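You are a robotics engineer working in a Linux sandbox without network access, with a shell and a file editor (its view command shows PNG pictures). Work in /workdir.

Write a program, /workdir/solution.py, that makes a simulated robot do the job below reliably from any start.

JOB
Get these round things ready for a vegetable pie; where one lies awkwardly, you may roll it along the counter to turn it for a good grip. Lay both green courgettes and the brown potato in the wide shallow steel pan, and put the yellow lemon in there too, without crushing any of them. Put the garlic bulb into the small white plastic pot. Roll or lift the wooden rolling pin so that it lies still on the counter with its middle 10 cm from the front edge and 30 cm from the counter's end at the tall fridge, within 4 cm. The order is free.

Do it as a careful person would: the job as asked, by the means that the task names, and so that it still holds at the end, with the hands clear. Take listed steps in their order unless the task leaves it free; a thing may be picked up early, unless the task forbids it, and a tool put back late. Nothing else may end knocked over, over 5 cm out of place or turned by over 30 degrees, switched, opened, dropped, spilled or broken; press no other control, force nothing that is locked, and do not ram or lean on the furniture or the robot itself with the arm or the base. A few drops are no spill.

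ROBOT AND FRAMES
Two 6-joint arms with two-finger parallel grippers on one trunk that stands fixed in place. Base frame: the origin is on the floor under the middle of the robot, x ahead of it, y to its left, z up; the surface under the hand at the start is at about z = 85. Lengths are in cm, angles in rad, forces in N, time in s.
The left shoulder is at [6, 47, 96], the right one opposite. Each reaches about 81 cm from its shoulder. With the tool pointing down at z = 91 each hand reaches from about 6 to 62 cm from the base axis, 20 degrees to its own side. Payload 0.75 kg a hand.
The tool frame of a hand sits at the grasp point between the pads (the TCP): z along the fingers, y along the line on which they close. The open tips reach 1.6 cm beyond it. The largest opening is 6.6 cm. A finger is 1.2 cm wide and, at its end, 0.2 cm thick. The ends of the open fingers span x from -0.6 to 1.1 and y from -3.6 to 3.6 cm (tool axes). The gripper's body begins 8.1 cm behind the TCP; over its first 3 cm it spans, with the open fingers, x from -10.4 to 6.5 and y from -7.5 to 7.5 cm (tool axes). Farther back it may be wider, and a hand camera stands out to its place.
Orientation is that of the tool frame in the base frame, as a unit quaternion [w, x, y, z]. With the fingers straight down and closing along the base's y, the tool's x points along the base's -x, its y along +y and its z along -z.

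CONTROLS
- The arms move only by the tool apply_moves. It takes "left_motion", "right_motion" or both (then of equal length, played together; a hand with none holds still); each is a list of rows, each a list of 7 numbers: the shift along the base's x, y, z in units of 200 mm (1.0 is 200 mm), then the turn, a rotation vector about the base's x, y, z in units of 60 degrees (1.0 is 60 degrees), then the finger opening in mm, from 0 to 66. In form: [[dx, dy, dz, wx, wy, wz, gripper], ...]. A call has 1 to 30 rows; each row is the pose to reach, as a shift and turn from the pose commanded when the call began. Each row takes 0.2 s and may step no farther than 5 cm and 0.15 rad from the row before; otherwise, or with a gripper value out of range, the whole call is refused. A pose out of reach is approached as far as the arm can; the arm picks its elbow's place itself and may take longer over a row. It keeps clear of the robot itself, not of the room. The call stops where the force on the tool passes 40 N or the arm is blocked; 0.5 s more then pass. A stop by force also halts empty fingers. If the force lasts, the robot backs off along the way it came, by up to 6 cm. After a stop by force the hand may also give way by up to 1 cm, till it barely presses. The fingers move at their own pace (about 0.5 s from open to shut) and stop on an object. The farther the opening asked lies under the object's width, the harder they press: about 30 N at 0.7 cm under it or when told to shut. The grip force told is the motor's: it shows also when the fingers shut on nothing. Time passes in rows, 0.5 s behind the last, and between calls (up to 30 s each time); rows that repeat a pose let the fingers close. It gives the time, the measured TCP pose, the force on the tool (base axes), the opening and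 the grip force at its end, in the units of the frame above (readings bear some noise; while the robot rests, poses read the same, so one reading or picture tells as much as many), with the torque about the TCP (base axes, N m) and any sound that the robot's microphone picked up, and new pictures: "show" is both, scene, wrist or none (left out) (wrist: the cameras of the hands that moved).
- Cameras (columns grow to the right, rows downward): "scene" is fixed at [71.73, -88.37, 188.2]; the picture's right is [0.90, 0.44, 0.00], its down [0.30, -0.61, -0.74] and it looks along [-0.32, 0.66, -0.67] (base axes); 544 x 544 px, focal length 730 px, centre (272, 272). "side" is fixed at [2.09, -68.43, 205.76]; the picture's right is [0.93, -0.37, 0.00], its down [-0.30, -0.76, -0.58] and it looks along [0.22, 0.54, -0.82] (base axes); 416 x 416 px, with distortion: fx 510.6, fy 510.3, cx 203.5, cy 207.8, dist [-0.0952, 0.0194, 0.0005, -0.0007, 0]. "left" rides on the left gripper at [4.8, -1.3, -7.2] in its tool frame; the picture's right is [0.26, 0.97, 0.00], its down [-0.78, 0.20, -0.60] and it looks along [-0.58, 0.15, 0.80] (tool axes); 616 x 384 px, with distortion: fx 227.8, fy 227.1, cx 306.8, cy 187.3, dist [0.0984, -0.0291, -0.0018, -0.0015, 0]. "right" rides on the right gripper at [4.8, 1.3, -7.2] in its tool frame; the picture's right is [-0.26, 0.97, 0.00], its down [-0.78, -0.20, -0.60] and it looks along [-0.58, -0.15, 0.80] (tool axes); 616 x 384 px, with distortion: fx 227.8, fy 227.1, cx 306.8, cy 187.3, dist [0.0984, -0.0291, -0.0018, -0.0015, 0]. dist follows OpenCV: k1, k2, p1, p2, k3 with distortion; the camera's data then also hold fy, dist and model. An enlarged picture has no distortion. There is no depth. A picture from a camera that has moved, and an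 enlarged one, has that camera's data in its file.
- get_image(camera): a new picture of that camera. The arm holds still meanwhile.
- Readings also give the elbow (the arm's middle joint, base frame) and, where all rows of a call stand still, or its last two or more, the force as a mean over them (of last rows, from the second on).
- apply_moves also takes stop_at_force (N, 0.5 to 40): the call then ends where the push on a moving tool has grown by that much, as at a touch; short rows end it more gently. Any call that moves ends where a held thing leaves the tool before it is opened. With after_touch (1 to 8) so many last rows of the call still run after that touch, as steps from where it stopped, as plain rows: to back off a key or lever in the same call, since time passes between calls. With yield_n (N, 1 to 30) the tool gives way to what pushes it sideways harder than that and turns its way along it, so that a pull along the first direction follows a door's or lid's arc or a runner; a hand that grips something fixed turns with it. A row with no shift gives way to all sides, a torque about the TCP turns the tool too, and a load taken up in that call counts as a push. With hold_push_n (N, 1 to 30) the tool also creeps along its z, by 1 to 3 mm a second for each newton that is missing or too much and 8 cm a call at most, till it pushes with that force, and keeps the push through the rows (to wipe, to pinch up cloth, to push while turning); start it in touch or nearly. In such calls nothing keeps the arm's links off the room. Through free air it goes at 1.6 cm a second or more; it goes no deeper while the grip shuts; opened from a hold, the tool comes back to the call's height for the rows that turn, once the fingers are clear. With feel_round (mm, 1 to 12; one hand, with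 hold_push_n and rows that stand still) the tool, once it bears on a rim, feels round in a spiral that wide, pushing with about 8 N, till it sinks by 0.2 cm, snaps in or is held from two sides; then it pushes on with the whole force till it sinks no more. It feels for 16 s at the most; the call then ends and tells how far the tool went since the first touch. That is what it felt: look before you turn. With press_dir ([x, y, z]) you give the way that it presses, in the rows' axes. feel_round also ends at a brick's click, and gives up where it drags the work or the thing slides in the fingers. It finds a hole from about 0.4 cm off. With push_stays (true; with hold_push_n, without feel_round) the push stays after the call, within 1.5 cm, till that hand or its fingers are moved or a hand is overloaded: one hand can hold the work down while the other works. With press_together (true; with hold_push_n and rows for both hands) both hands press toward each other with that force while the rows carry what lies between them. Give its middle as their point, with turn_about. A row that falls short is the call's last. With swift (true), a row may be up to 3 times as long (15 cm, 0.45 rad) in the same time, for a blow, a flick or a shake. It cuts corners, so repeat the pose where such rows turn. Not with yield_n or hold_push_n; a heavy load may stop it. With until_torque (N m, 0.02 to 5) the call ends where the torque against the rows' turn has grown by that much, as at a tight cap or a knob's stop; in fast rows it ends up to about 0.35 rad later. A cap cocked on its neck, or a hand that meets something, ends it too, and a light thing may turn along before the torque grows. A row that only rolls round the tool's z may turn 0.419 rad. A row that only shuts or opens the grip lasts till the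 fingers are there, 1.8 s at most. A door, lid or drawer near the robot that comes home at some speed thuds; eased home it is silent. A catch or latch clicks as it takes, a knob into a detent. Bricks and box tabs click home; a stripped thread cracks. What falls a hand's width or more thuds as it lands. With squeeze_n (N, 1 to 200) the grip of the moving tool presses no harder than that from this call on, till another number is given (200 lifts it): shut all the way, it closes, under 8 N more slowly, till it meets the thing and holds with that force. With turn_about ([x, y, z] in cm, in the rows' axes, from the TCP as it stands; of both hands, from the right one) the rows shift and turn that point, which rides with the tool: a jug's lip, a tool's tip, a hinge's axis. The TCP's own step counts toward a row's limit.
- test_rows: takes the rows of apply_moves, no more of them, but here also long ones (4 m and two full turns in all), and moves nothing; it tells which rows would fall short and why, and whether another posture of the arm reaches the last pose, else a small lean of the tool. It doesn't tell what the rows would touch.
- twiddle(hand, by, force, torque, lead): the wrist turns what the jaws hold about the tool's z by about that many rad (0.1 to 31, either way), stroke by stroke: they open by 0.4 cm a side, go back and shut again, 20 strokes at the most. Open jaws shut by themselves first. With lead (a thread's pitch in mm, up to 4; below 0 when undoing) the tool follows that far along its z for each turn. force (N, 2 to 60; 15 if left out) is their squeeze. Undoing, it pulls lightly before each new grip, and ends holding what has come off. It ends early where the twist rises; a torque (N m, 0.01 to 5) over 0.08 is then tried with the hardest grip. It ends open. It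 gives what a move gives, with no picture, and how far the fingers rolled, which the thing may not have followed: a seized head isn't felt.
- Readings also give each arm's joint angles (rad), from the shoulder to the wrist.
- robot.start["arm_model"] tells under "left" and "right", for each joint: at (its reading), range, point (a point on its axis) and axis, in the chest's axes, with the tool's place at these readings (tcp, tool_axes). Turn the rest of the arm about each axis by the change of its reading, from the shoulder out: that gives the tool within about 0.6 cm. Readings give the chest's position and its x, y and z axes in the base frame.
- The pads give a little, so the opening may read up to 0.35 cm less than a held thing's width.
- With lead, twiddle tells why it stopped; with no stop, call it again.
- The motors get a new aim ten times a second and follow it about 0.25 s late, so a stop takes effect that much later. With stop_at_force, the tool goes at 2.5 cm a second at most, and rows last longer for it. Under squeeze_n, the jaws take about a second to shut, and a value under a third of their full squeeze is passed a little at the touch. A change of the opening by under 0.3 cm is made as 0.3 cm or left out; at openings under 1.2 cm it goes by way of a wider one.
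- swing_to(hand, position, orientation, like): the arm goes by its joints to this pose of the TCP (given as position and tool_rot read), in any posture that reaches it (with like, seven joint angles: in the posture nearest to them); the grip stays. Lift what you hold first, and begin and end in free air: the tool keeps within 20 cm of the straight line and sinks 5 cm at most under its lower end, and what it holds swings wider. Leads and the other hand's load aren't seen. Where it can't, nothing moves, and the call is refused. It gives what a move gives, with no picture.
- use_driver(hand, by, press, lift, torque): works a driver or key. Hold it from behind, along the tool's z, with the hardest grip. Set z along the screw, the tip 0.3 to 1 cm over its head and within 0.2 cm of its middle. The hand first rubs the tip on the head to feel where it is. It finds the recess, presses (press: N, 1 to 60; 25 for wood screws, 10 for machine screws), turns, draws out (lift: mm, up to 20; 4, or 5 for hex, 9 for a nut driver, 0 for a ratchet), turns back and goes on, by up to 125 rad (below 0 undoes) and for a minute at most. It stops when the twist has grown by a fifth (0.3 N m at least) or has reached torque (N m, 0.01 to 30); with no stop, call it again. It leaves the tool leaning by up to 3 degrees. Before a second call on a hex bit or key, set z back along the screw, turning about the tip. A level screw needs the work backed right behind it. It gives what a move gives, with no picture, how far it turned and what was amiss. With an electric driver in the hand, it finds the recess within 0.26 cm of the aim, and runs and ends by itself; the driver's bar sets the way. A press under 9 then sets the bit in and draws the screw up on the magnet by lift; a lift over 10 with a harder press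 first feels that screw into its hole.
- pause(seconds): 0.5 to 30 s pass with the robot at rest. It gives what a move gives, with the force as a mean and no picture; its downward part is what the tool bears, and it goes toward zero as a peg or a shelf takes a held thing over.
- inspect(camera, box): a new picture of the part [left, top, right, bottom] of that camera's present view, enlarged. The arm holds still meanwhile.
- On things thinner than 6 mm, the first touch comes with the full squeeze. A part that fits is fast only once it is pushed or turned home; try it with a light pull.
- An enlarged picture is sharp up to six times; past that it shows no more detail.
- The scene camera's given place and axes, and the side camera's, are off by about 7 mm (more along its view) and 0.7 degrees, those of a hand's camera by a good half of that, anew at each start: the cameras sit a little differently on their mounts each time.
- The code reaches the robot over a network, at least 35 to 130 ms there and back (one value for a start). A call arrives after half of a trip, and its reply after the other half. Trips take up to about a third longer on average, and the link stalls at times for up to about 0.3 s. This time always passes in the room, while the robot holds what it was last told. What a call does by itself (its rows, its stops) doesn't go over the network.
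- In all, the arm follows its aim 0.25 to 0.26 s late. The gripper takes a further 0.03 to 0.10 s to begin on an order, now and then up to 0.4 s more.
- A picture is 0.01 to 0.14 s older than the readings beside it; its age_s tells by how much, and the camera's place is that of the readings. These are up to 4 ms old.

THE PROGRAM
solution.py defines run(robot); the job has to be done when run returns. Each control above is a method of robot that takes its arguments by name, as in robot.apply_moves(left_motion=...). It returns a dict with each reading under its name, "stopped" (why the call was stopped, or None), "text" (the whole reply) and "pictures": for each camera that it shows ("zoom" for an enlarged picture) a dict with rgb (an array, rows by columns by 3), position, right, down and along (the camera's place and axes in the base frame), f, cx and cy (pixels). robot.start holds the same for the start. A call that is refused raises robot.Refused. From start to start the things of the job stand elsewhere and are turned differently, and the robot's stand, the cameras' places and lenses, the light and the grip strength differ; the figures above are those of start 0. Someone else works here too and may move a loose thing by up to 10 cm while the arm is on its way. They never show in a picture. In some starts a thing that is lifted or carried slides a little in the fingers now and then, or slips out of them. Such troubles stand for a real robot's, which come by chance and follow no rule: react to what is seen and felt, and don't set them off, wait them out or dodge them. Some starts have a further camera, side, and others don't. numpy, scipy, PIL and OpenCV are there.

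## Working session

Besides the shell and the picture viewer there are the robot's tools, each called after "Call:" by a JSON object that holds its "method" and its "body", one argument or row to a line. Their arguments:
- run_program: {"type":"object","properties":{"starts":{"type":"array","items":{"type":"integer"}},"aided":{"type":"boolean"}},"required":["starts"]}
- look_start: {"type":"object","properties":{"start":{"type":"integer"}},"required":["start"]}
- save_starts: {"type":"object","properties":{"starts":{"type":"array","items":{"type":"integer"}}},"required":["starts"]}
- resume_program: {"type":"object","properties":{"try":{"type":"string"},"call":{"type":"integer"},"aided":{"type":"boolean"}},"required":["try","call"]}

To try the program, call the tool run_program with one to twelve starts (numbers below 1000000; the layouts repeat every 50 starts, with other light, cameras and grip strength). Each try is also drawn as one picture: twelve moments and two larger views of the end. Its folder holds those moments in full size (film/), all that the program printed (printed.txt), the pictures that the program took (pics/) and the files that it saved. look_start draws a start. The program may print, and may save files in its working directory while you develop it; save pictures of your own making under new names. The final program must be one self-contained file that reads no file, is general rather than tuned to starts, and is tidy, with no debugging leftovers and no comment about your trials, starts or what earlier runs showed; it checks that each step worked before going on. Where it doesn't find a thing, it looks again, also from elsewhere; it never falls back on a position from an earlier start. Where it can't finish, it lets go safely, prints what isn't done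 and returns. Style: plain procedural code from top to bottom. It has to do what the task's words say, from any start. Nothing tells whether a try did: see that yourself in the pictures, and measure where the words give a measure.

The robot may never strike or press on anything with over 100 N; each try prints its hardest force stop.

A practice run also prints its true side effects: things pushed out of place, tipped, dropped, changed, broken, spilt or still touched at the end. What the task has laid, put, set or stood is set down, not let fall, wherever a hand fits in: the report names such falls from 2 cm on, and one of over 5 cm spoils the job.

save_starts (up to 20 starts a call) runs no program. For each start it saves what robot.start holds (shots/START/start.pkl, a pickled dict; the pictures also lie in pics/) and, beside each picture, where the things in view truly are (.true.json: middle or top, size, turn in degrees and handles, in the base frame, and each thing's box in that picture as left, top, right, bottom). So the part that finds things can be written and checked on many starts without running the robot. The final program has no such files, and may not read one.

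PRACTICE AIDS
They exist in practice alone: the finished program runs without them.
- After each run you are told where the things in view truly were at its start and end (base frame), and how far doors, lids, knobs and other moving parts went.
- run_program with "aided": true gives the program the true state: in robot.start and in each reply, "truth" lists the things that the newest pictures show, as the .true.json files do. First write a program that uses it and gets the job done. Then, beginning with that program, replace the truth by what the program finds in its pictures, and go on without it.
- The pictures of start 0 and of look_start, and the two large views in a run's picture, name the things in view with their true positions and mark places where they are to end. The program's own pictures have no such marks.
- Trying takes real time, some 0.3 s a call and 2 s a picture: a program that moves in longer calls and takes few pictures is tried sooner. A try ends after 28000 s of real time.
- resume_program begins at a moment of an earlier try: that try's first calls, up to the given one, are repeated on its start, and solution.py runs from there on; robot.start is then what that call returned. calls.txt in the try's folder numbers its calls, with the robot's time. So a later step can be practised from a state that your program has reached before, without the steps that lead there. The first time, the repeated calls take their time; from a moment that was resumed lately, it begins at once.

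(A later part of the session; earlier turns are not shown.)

View /workdir/dev/a.jpg

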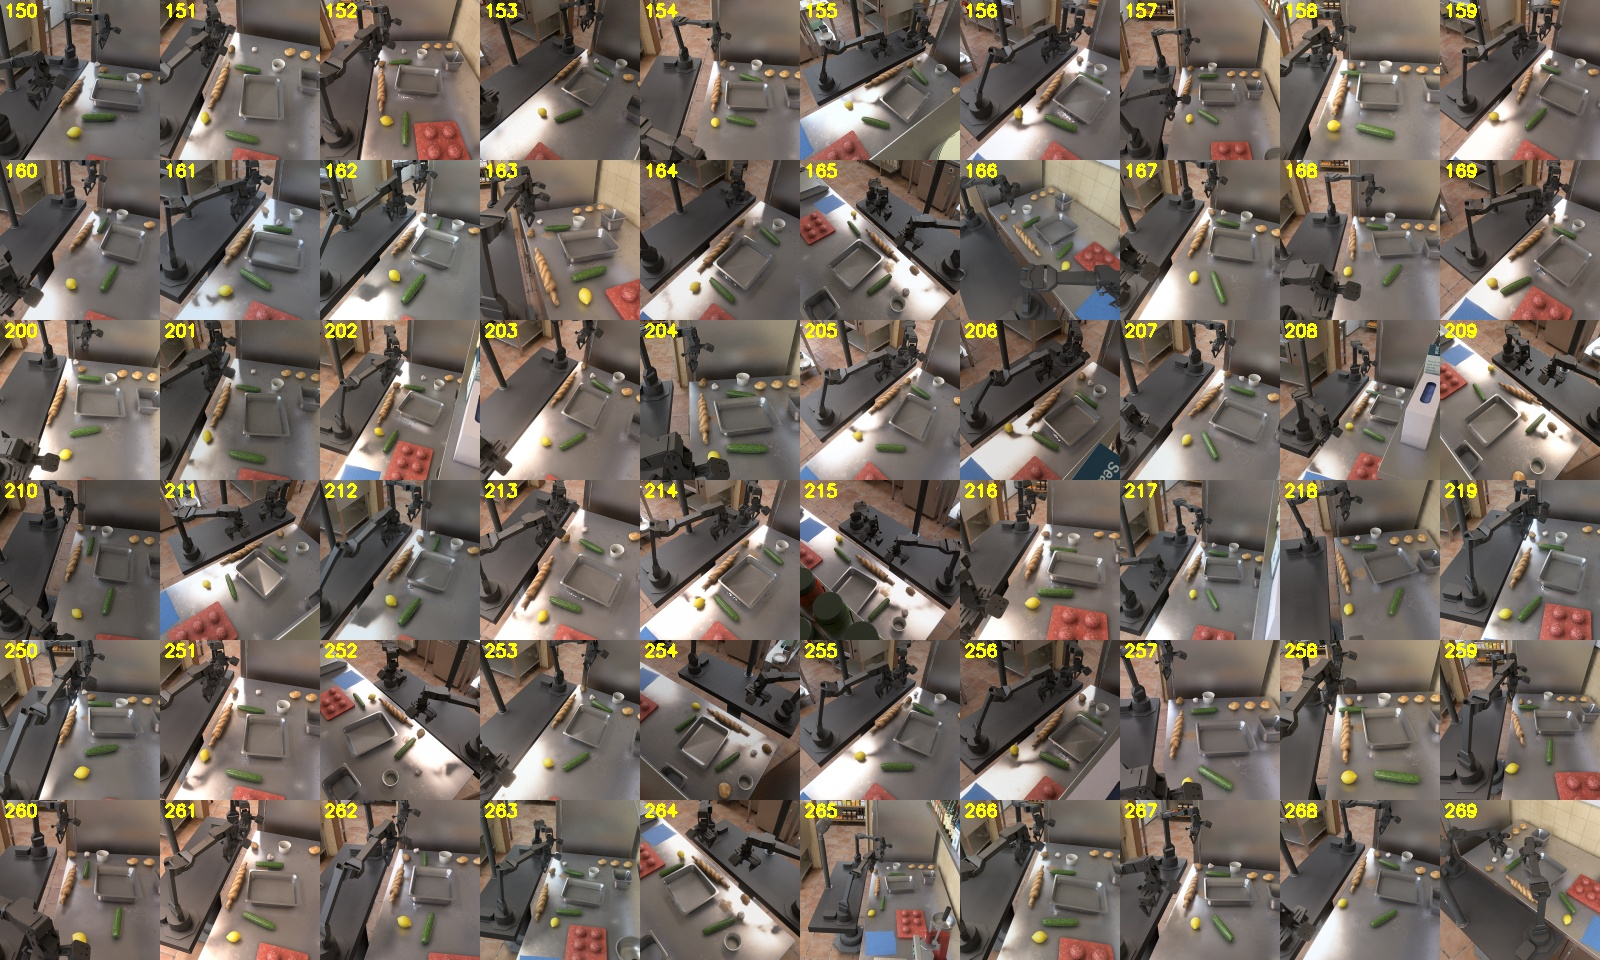

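```bash
cd /workdir/dev && ls && wc -l p_*.py && cat p_0_head.py p_1_camera.py
```

```text
a.jpg
b.jpg
build.sh
c.jpg
cal.pkl
common.py
data.py
explore2.py
m1.jpg
m2.jpg
mont.py
old_find.txt
p_0_head.py
p_1_camera.py
p_2_find.py
p_3_plan.py
p_4_move.py
p_5_look.py
p_6_act.py
pnp.py
sol.py
t_above.py
t_cal.py
t_col.py
t_corner.py
t_find.py
t_fits.py
t_gap.py
t_hand.py
t_log.py
t_notes.py
t_plan.py
t_scene.py
t_search.py
t_show.py
t_survey.py
t_tau.py
tail_fric.py
tail_log.py
tail_truth.py
tips.py
  105 p_0_head.py
  115 p_1_camera.py
  227 p_2_find.py
  322 p_3_plan.py
  161 p_4_move.py
  152 p_5_look.py
  235 p_6_act.py
 1317 total
"""Puts courgettes, potato and lemon in the pan, the garlic in the pot and the rolling pin on its mark.

Lengths are in cm, angles in rad. A pose of a hand is [x, y, z, yaw, roll, pitch], with the fingers
pointing down at roll = pitch = 0. A spot of a thing is [x, y, z, yaw] of its middle.
"""
from collections import Counter
from types import SimpleNamespace

import cv2
import numpy as np
from scipy.optimize import least_squares
from scipy.spatial.transform import Rotation

HANDS = ("left", "right")
TOP = 85.0            # height of the counter
CLEAR = TOP + 13      # a height of the TCP that is clear of all things
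TIP = 1.6             # the fingertips' reach beyond the TCP
UP = np.array([0.0, 0.0, 1.0])
DOWN = Rotation.from_matrix(np.diag([-1.0, 1.0, -1.0]))

PAN_RIM, PAN_FLOOR = TOP + 6.5, TOP + 0.4
PAN_HALF = (15.7, 12.65)      # half length and width to the middle of the flange
POT_RIM, POT_RADIUS = TOP + 6.1, 4.45

SHOULDERS = {"left": np.array([6.0, 47, 96]), "right": np.array([6.0, -47, 96])}
WRIST, ARM = 20.0, 60.58      # from the TCP back to the wrist; from the shoulder to the wrist of the straight arm
EASY_REACH, REACH = 56.5, 59.2
WRIST_BEND = 2.13             # a little short of the joint's end
WIDEST = 6.6                  # opening of the fingers
PITCHES = np.radians([12, 0, -12, -22, -30, -37])
ROLLS = np.radians([-20, -10, 0, 10, 20])
TOUCH = 12.0                  # an upward force that friction alone does not read as
LEEWAY = 0.4                  # a vegetable that is brushed rolls aside
EASY, RELAY, NEVER = 6.0, 2.0, 1000.0     # costs

# half: half the length; radius: half the width; height: of the middle (of the rim for vessels);
# grip: height of the TCP in a grasp; squeeze: in N; hue, saturation (at least) and lightness (against the
# picture's greys): its colours; contrast: of a clear edge; slack: how well it keeps to its shape;
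# sure: the score of a fit that can be trusted
KINDS = {
    "pan": dict(half=16.3, radius=13.2, height=6.5, hue=None, contrast=4, slack=0.3, sure=0.5),
    "pot": dict(half=4.5, radius=4.5, height=6.1, hue=None, contrast=8, slack=0.3, sure=0.6),
    "rolling pin": dict(half=20, radius=2.6, height=2.6, grip=2.45, squeeze=30,
                        hue=(15, 50), saturation=0.14, lightness=(0.8, 2.2), contrast=8, slack=0.3, sure=0.42),
    "courgette": dict(half=10, radius=2.1, height=2.1, grip=2.4, squeeze=18,
                      hue=(68, 150), saturation=0.14, lightness=(0.3, 2.0), contrast=8, slack=0.35, sure=0.42),
    "lemon": dict(half=3.7, radius=2.7, height=2.6, grip=2.5, squeeze=15,
                  hue=(42, 70), saturation=0.22, lightness=(1.0, 3.0), contrast=10, slack=0.35, sure=0.45),
    "potato": dict(half=3.7, radius=2.8, height=2.4, grip=2.45, squeeze=15,
                   hue=(20, 46), saturation=0.12, lightness=(0.9, 1.45), contrast=8, slack=0.5, sure=0.52),
    "garlic": dict(half=2.3, radius=2.3, height=2.1, grip=2.6, squeeze=12,
                   hue=None, lightness=(1.25, 1.95), contrast=8, slack=0.5, sure=0.66),
}
VESSELS, LONG = ("pan", "pot"), ("courgette", "rolling pin")
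VEGETABLES = ("courgette", "potato", "lemon")
FOR_PAN = ("first courgette", "second courgette", "potato", "lemon")
MOVABLE = FOR_PAN + ("garlic", "rolling pin")
NAMES = ("pan", "rolling pin", "first courgette", "second courgette", "lemon", "pot", "potato", "garlic")
KIND_OF = {name: "courgette" if "courgette" in name else name for name in NAMES}


# ---------------------------------------------------------------- geometry

def unit(vectors):
    return vectors / np.maximum(np.linalg.norm(vectors, axis=-1, keepdims=True), 1e-9)


def wrap(angle, period=2 * np.pi):
    return (angle + period / 2) % period - period / 2


def apart(first, second):
    """Level distance between two places."""
    return np.linalg.norm(first[:2] - second[:2])


def grid(*axes):
    """All combinations of the given values, one to a row."""
    return np.stack(np.meshgrid(*axes, indexing="ij"), -1).reshape(-1, len(axes)).astype(float)


def heading(yaw):
    return np.stack([np.cos(yaw), np.sin(yaw), np.zeros_like(yaw)], -1)


def tool_rotation(reading, hand):
    return Rotation.from_quat(np.roll(reading[hand + "_tool_rot"], -1))


def fingertips(reading, hand):
    return reading[hand + "_position"] + tool_rotation(reading, hand).apply([0.25, 0, TIP])


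def pan_distance(pan, points, rounding=2.5):
    """Level distance of points from the middle of the pan's flange, below 0 inside."""
    offset = points[..., :2] - pan[:2]
    local = np.abs(np.stack([offset @ heading(pan[3])[:2], offset @ heading(pan[3] + np.pi / 2)[:2]], -1))
    beyond = local - PAN_HALF + rounding
    return np.linalg.norm(np.maximum(beyond, 0), axis=-1) + np.minimum(beyond.max(-1), 0) - rounding


def resting_height(kind, places, pan):
    """Height of a thing's middle where it lies on the counter or in the pan."""
    in_pan = pan is not None and kind != "pan" and pan_distance(pan, places) < 0
    return np.where(in_pan, PAN_FLOOR, TOP) + KINDS[kind]["height"] + 0 * places[..., 0]


# ---------------------------------------------------------------- cameras

def project(picture, points):
    """Pixel coordinates of points."""
    axes = np.array([picture["right"], picture["down"], picture["along"]])
    local = (np.asarray(points, float) - picture["position"]) @ axes.T
    depth = np.maximum(local[..., 2], 0.1)
    x, y = local[..., 0] / depth, local[..., 1] / depth
    if "dist" in picture:
        k1, k2, p1, p2 = picture["dist"][:4]
        r = np.minimum(x * x + y * y, 2.8)
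        gain = 1 + k1 * r + k2 * r * r
        x, y = (x * gain + 2 * p1 * x * y + p2 * (r + 2 * x * x),
                y * gain + 2 * p2 * x * y + p1 * (r + 2 * y * y))
    return np.stack([picture["f"] * x + picture["cx"],
                     picture.get("fy", picture["f"]) * y + picture["cy"]], -1)


def sample(image, pixels):
    """Interpolated values of an image at an array of pixel coordinates."""
    flat = pixels.reshape(-1, 2).astype(np.float32) - 0.5
    padded = np.zeros((len(flat) // 1024 + 1, 1024, 2), np.float32)
    padded.reshape(-1, 2)[:len(flat)] = flat
    values = cv2.remap(image, padded, None, cv2.INTER_LINEAR, borderMode=cv2.BORDER_REPLICATE)
    return values.reshape(-1, *image.shape[2:])[:len(flat)].reshape(pixels.shape[:-1] + image.shape[2:])


def adjusted(picture, shift, turn=np.zeros(3)):
    """The picture with its camera shifted and turned."""
    rotation = Rotation.from_rotvec(turn)
    axes = {name: rotation.apply(picture[name]) for name in ("right", "down", "along")}
    return {**picture, **axes, "position": picture["position"] + shift}


def finger_shape(reading, hand, length, margin=0.0):
    """For both fingers, the corners of their last `length` cm."""
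    fingers = []
    for side in (-1, 1):
        corners = []
        for height in (-margin, min(length, 4.8), length):
            taper = np.clip(height, 0, 4.8)
            for x in (-0.3 - 0.19 * taper - margin, 0.8 + 0.21 * taper + 0.5 * max(height - 4.8, 0) + margin):
                for y in (-margin, 0.15 + 0.47 * taper + margin):
                    corners.append([x, side * (reading[hand + "_opening"] / 2 + y), TIP - height])
        fingers.append(reading[hand + "_position"] + tool_rotation(reading, hand).apply(corners))
    return fingers


def painted(picture, solids):
    """Mask of the pixels that convex solids cover."""
    mask = np.zeros(picture["rgb"].shape[:2], np.uint8)
    for corners in solids:
        hull = cv2.convexHull(np.round(project(picture, corners) - 0.5).astype(np.int32))
        cv2.fillConvexPoly(mask, hull, 1)
    return mask


def mount_error(readings, hand):
    """How far a hand's camera sits from its nominal place (tool axes), from the fingertips' outline."""
    steps = np.linspace(0.1, 0.9, 9)[:, None]
    points, tangents, sides = [], [], []
    for side in (-1, 1):
        corners = np.array([[1.19, 4.28, TIP - 2], [0.77, 3.3, TIP], [-0.24, 3.3, TIP], [-0.58, 3.3, TIP - 2]])
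        corners[:, 1] *= side
        for a, b in zip(corners[:-1], corners[1:]):
            points += list(a + steps * (b - a))
            tangents += [0.01 * (b - a)] * len(steps)
            sides += [side] * len(steps)
    points, tangents, sides = np.array(points), np.array(tangents), np.array(sides)
    best = np.zeros(3)
    for span, count, reach in ((1.3, 21, 3.0), (0.15, 7, 1.5), (0.05, 5, 1.2)):
        shifts = best + grid(*[np.linspace(-span, span, count)] * 3)
        contrast = 0
        for reading in readings:
            picture, tcp = reading["pictures"][hand], reading[hand + "_position"]
            to_base = tool_rotation(reading, hand).as_matrix().T
            light = np.log(cv2.GaussianBlur(picture["rgb"].max(2).astype(np.float32), (0, 0), 1) + 10)
            along = project(picture, tcp + (points + tangents) @ to_base) - project(picture, tcp + points @ to_base)
            outward = reach * unit(along)[:, ::-1] * [-1, 1] * sides[:, None]
            pixels = project(picture, tcp + (points - shifts[:, None]) @ to_base)
            step = sample(light, pixels + outward) - sample(light, pixels - outward)
            contrast = contrast + np.clip(step, -0.2, 0.9).mean(1)
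        best = shifts[contrast.argmax()]
    return best


def fingertip_pixel(hand, opened, shut, first, second):
    """Where the shut fingertips show in a scene picture, from what changed as they shut; None if unclear."""
    before, after = (cv2.GaussianBlur(p["rgb"].astype(np.float32), (0, 0), 1.2) for p in (first, second))
    after *= np.median((before + 5) / (after + 5))
    changed = np.clip(np.abs(after - before).max(2) / 10, 0, 1) - 0.5

    def covered(length, margin=0.0):
        return painted(second, finger_shape(opened, hand, length, margin) + finger_shape(shut, hand, length, margin))

    inside, around = covered(3.5), covered(2.5, 0.6) & (1 - covered(8))
    left, top, width, height = cv2.boundingRect(inside | around)
    template = (inside / inside.sum() - around / around.sum())[top:top + height, left:left + width]
    _, match, _, place = cv2.minMaxLoc(cv2.matchTemplate(changed, template.astype(np.float32), cv2.TM_CCORR))
    if match < 0.3:
        return None
    return project(second, fingertips(shut, hand)) + place - (left, top)


def scene_error(sightings):
    """The scene camera's shift and turn that best explain (picture, point, pixel) sightings."""
    def misfit(error):
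        misses = [(project(adjusted(picture, error[:3], error[3:]), point) - pixel)
                  * np.linalg.norm(point - picture["position"]) / picture["f"] / 0.4
                  for picture, point, pixel in sightings]
        return np.concatenate(misses + [error[:3] / 0.6, error[3:] / 0.01])
    error = least_squares(misfit, np.zeros(6), x_scale=[1] * 3 + [0.01] * 3).x
    return error[:3], error[3:]
```

```bash
cd /workdir/dev && cat p_2_find.py
```

```text
# ---------------------------------------------------------------- finding things in a picture

def make_view(picture, covered=None):
    """The picture with its colours balanced, its edges, and a mask of what the robot covers."""
    rgb = cv2.GaussianBlur(picture["rgb"].astype(np.float32) / 255, (0, 0), 0.8)
    hsv = cv2.cvtColor(rgb, cv2.COLOR_RGB2HSV)
    covered = np.zeros(rgb.shape[:2], np.uint8) if covered is None else covered
    neutral = (hsv[..., 1] < 0.3) & (hsv[..., 2] > 0.2) & (hsv[..., 2] < 0.9) & (covered == 0)
    grey = np.median(rgb[neutral], 0) if neutral.any() else np.full(3, 0.5)
    balanced = (rgb * (grey.mean() / grey) ** np.clip((1 - rgb) / 0.15, 0, 1)).astype(np.float32)
    lab = cv2.cvtColor(np.clip(balanced, 0, 1), cv2.COLOR_RGB2Lab)
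    gradient = (cv2.Sobel(lab, -1, 1, 0) + 1j * cv2.Sobel(lab, -1, 0, 1)) / 4
    slope = np.linalg.norm(gradient, axis=2).astype(np.float32)
    lie = (gradient ** 2).sum(2) / (slope ** 2 + 1e-6)
    covered = cv2.copyMakeBorder(covered[3:-3, 3:-3], 3, 3, 3, 3, cv2.BORDER_CONSTANT, value=1)
    return {**picture, "hsv": cv2.cvtColor(balanced, cv2.COLOR_RGB2HSV), "lab": lab, "grey": grey.mean(),
            "edges": np.maximum(slope - cv2.blur(slope, (7, 7)) * 0.8, 0), "lie": np.dstack([lie.real, lie.imag]),
            "free": 1 - covered.astype(np.float32)}


def colour_mask(view, kind):
    """How well each pixel suits the kind's colour, from 0 to 1."""
    hue, saturation, value = np.moveaxis(view["hsv"], 2, 0)
    if KINDS[kind]["hue"] is None:
        lightest = {"pan": 0.3, "pot": 0.8, "garlic": 1.2}[kind] * view["grey"]
        return (np.clip((0.3 - saturation) / 0.08, 0, 1) * np.clip(value / lightest, 0, 1) ** 2).astype(np.float32)
    low, high = KINDS[kind]["hue"]
    return (np.clip(np.minimum(hue - low, high - hue) / 4 + 0.5, 0, 1)
            * np.clip((saturation - KINDS[kind]["saturation"]) / 0.1 + 0.5, 0, 1)).astype(np.float32)


def profile(kind, count):
    """Rows (place on the axis, radius, direction) that go round a long thing."""
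    radius = KINDS[kind]["radius"]
    if kind == "courgette":
        places = np.linspace(-8.3, 8.3, count // 3)
        radii = radius - 0.4 * (places / 8.3) ** 2
        ends = [(8.5, 1.65, turn) for turn in np.linspace(-1, 1, count // 6)]
    else:
        places = np.r_[np.linspace(-11.5, 11.5, count // 3), -18.5, -16, 16, 18.5]
        radii = np.where(np.abs(places) < 12.5, radius, 1.15)
        ends = [(19.3, 1.1, turn) for turn in (-0.4, 0, 0.4)] + [(11.2, 2.6, turn) for turn in (-0.8, 0.8)]
    one_side = np.vstack([np.c_[places, radii, np.full(len(places), np.pi / 2)], ends])
    return np.vstack([one_side, one_side * [-1, 1, 1] + [0, 0, np.pi]])


def rims(kind, count):
    """Rows (x, y, z, outward direction) along the edges of a vessel, from the middle of its rim."""
    if kind == "pot":
        turn = np.linspace(0, 2 * np.pi, count, endpoint=False)
        return np.vstack([np.c_[radius * heading(turn[::skip])[:, :2], 0 * turn[::skip] + z, turn[::skip]]
                          for radius, z, skip in ((POT_RADIUS, 0, 1), (3.4, TOP - POT_RIM, 3))])
    rows = []
    for length, width, z, share in ((16.25, 13.25, 0, 10), (15.15, 12.1, 0, 10), (14, 11, 0.4 + TOP - PAN_RIM, 20)):
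        for along in np.linspace(-0.8, 0.8, count // share):
            rows += [(length, along * width, z, 0), (-length, along * width, z, np.pi),
                     (along * length, width, z, np.pi / 2), (along * length, -width, z, -np.pi / 2)]
    return np.array(rows)


def outline(kind, spots, eye, count):
    """Points on the outline of a thing at each of the spots, seen from eye, their outward directions and radii."""
    middle, yaw = spots[..., None, :3], spots[..., None, 3]
    if kind in VESSELS:
        x, y, z, turn = rims(kind, count).T
        points = middle + x[:, None] * heading(yaw) + y[:, None] * heading(yaw + np.pi / 2) + z[:, None] * UP
        return points, unit(np.cross(points - eye, heading(yaw + turn + np.pi / 2))), 1.0
    if kind in LONG:
        place, radius, turn = profile(kind, count).T[..., None]
        core = middle + place * heading(yaw)
        across = unit(np.cross(heading(yaw), core - eye))
        normals = np.cos(turn) * unit(np.cross(core - eye, across)) + np.sin(turn) * across
        return core + radius * normals, normals, radius
    size = np.array([KINDS[kind][name] for name in ("half", "radius", "height")])
    axes = np.concatenate([heading(yaw), heading(yaw + np.pi / 2), 0 * middle + UP], -2)
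    toward = (eye - middle) @ axes.swapaxes(-1, -2) / size
    nearness = 1 / np.maximum((toward ** 2).sum(-1, keepdims=True), 1.1)
    turn, across = np.linspace(0, 2 * np.pi, count, endpoint=False)[:, None], unit(np.cross(toward, [1, 0.01, 0]))
    ball = nearness * toward + np.sqrt(1 - nearness) * (np.cos(turn) * across + np.sin(turn) * unit(np.cross(toward, across)))
    return middle + (ball * size) @ axes, unit((ball / size) @ axes), size[2]


def visible(view, points, pan):
    """1 for points that are in the picture and hidden by neither the robot nor the pan."""
    seen = sample(view["free"], project(view, points))
    if pan is None:
        return seen
    ray = view["position"] - points
    at_rim = points + ray * np.maximum(PAN_RIM - points[..., 2:], 0) / np.maximum(ray[..., 2:], 1)
    return seen * (np.sign(pan_distance(pan, points)) * pan_distance(pan, at_rim) > 0.9)


def edge_frames(view, points, normals):
    """For outline points, how an edge along the outline would lie in the picture, in the form of view["lie"]."""
    across, down = np.moveaxis(unit(project(view, points + 0.1 * normals) - project(view, points)), -1, 0)
    return np.stack([across ** 2 - down ** 2, 2 * across * down], -1)


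def likely_spots(view, kind, mask, box, pan):
    """The most promising distinct spots for a thing within box (x from, x to, y from, y to)."""
    half, radius = KINDS[kind]["half"], KINDS[kind]["radius"]
    step = 1.5 if kind == "pan" else 0.7 if half == radius else 1.0
    places = grid(np.arange(box[0], box[1], step), np.arange(box[2], box[3], step))
    places = np.c_[places, resting_height(kind, places, pan)]
    pixels = project(view, places)
    within = ((pixels > 0) & (pixels < mask.shape[::-1])).all(1)
    if not within.any():
        return []
    scale = view["f"] / np.median(np.linalg.norm(places[within] - view["position"], axis=1))

    def spread(image, cm):
        return cv2.dilate(image, cv2.getStructuringElement(cv2.MORPH_ELLIPSE, (2 * int(cm * scale + 0.5) + 1,) * 2))

    coloured = KINDS[kind]["hue"] is not None
    core = cv2.blur(mask, (int(scale) + 1,) * 2)
    places = places[within & (sample(spread(core, 2) if coloured else core, pixels) > 0.5 * (kind not in VESSELS))]
    yaws = [0.0] if half == radius else np.linspace(0, np.pi, 4 if half < 5 else 24, endpoint=False)
    strength = np.clip(3 * view["edges"] / KINDS[kind]["contrast"], 0, 1)
    blur = 0.35 * step * scale
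    edges = cv2.GaussianBlur((strength[..., None] * view["lie"]).astype(np.float32), (0, 0), blur) * max(blur, 1)
    spots, scores = np.zeros((0, 4)), np.zeros(0)
    for yaw in yaws:
        tried = np.c_[places, np.full(len(places), yaw)]
        points, normals, radii = outline(kind, tried, view["position"], 60 if kind == "pan" else 24)
        evidence = np.minimum((sample(edges, project(view, points)) * edge_frames(view, points, normals)).sum(-1), 1)
        if coloured:
            evidence = (evidence / 2 + sample(mask, project(view, points - 0.4 * radii * normals))
                        - sample(mask, project(view, points + normals)) / 2)
        seen = visible(view, points, pan)
        spots = np.vstack([spots, tried])
        scores = np.r_[scores, (evidence * seen).sum(-1) / np.maximum(seen.sum(-1), 0.6 * seen.shape[-1])]
    chosen = []
    while len(chosen) < (8 if coloured else 20) and scores.size and scores.max() > 0.05:
        chosen.append(spots[scores.argmax()])
        scores[np.linalg.norm(spots[:, :2] - chosen[-1][:2], axis=1) < 2.1] = 0
    return chosen


def fit_outline(view, kind, mask, spot, pan):
    """Moves a spot till the thing's outline lies on edges in the picture. Gives (score from 0 to 1, spot)."""
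    spot, slack, swell = spot.copy(), KINDS[kind]["slack"], 0.0
    pitch = max(0.08, 0.6 * np.linalg.norm(spot[:3] - view["position"]) / view["f"])
    offsets = pitch * np.arange(-int(1.5 / pitch) - 5, int(1.5 / pitch) + 6)
    for width in (1.2, 0.9, 0.7, 0.7, 1.5 * slack, 1.5 * slack, 1.5 * slack):
        points, normals, radii = outline(kind, spot, view["position"], 60)
        points = points + swell * normals
        pixels = project(view, points[:, None] + offsets[:, None] * normals[:, None])
        lab, colour = sample(view["lab"], pixels), sample(mask, pixels)
        change = np.linalg.norm(lab[:, 4:] - lab[:, :-4], axis=2)
        sharpness = np.maximum(change[:, 3:-3] - np.minimum(change[:, :-6], change[:, 6:]), 0)
        aligned = (sample(view["lie"], pixels[:, 5:-5]) * edge_frames(view, points, normals)[:, None]).sum(-1)
        suits = colour[:, 1:-9] * (1 - 0.6 * colour[:, 9:-1] * (KINDS[kind]["hue"] is not None))
        suits = (0.2 + 0.8 * suits) * np.clip(0.15 + 1.1 * aligned, 0, 1)
        strength = sharpness / KINDS[kind]["contrast"]
        best = (np.sqrt(strength) * suits * np.exp(-0.5 * (offsets[5:-5] / width) ** 2)).argmax(1)
        miss = offsets[5:-5][best]
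        seen = visible(view, points, pan)
        weight = seen * (np.minimum(strength, 1) * suits)[np.arange(len(best)), best]
        slopes = np.c_[normals[:, :2], (np.cross(UP, points - spot[:3]) * normals).sum(1), np.ones(len(points))]
        weighted = slopes.T * weight / (1 + (miss / width) ** 2)
        stiffness = np.diag([0.2, 0.2, 0.2, 1000 if kind in VESSELS else 3])
        step = np.linalg.solve(weighted @ slopes + stiffness, weighted @ miss - stiffness[3] * swell)
        spot[[0, 1, 3]] += step[:3]
        spot[2], swell = resting_height(kind, spot[:2], pan), swell + step[3]
    score = (weight * np.exp(-0.5 * (miss / slack) ** 2)).sum() / max(seen.sum(), 0.6 * len(seen))
    if kind not in VESSELS:
        inner = np.vstack([points - share * radii * normals for share in (0.3, 0.6, 0.9)])
        shown, pixels = visible(view, inner, pan) + 1e-6, project(view, inner)
        lightness = np.average(sample(view["hsv"], pixels)[:, 2], weights=shown) / view["grey"]
        darkest, lightest = KINDS[kind]["lightness"]
        score *= np.average(sample(mask, pixels), weights=shown)
        score *= np.clip(1 + min(lightness - darkest, lightest - lightness) / 0.4, 0.45, 1)
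    return score * (0.8 + 0.2 * seen.mean()), spot


def without(view, known):
    """The view with all masked out that the known (kind, spot) things cover."""
    solids = [points + 0.3 * normals for points, normals, _ in
              (outline(kind, spot, view["position"], 40) for kind, spot in known)
              if ((points - view["position"]) @ view["along"]).min() > 1]
    return {**view, "free": view["free"] * (1 - painted(view, solids))}


def sightings(view, kind, box, pan=None, known=(), guesses=()):
    """The (score, spot) fits of a thing within box, best first; the known things hide what they cover."""
    view = without(view, [thing for thing in known if thing[0] != "pan"])
    mask = colour_mask(view, kind) * view["free"]
    fits = [fit_outline(view, kind, mask, spot, pan) for spot in [*guesses, *likely_spots(view, kind, mask, box, pan)]]
    return sorted((fit for fit in fits if box[0] < fit[1][0] < box[1] and box[2] < fit[1][1] < box[3]),
                  key=lambda fit: -fit[0])


def edge_strengths(view, depths, span, across, along):
    """How clear an edge shows on the counter at each of the depths, in the direction across, over a span along."""
    pixels = project(view, depths[:, None, None] * heading(across) + span[:, None] * heading(along) + TOP * UP)
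    lab = sample(view["lab"], pixels)
    change = np.linalg.norm(lab[4:] - lab[:-4], axis=2)
    sharpness = change[3:-3] - np.minimum(change[:-6], change[6:])
    seen = sample(view["free"], pixels[5:-5])
    return np.pad((np.clip(sharpness / 8, 0, 1) * seen).sum(1) / np.maximum(seen.sum(1), len(span) / 3), 5)


def strong_peaks(strengths, share):
    return [i for i, strength in enumerate(strengths)
            if strength > max(0.35, share * strengths.max()) and strength >= strengths[i - 4:i + 5].max()]


def find_front(view, known):
    """The distance and the yaw of the counter's front edge, the last long edge before the known things; or None."""
    view, yaws = without(view, known), np.radians(np.arange(-4, 4.1, 0.5))
    depths = np.arange(12, max(min(spot[0] for _, spot in known) + 2, 20), 0.2)
    strengths = np.array([edge_strengths(view, depths, np.arange(-70, 50, 0.5), yaw, yaw + np.pi / 2) for yaw in yaws])
    yaw = yaws[strengths.max(1).argmax()]
    peaks = strong_peaks(strengths[np.abs(yaws - yaw) < 0.01].max(0), 0.7)
    return (depths[peaks[-1]], yaw) if peaks else None


def find_end(view, known, front, yaw):
    """The distance of the counter's end at the fridge, the first long edge left of the known things; or None."""
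    leftmost = max(outline(kind, spot, view["position"], 40)[0][:, 1].max() for kind, spot in known)
    view, depths = without(view, known), leftmost + np.arange(-4, 50, 0.25)
    strengths = np.array([edge_strengths(view, depths, front + np.arange(1, 45, 0.5), turn + np.pi / 2, turn)
                          for turn in yaw + np.radians([-0.5, 0, 0.5])])
    peaks = strong_peaks(strengths.max(0), 0.6)
    return depths[peaks[0]] if peaks else None
```

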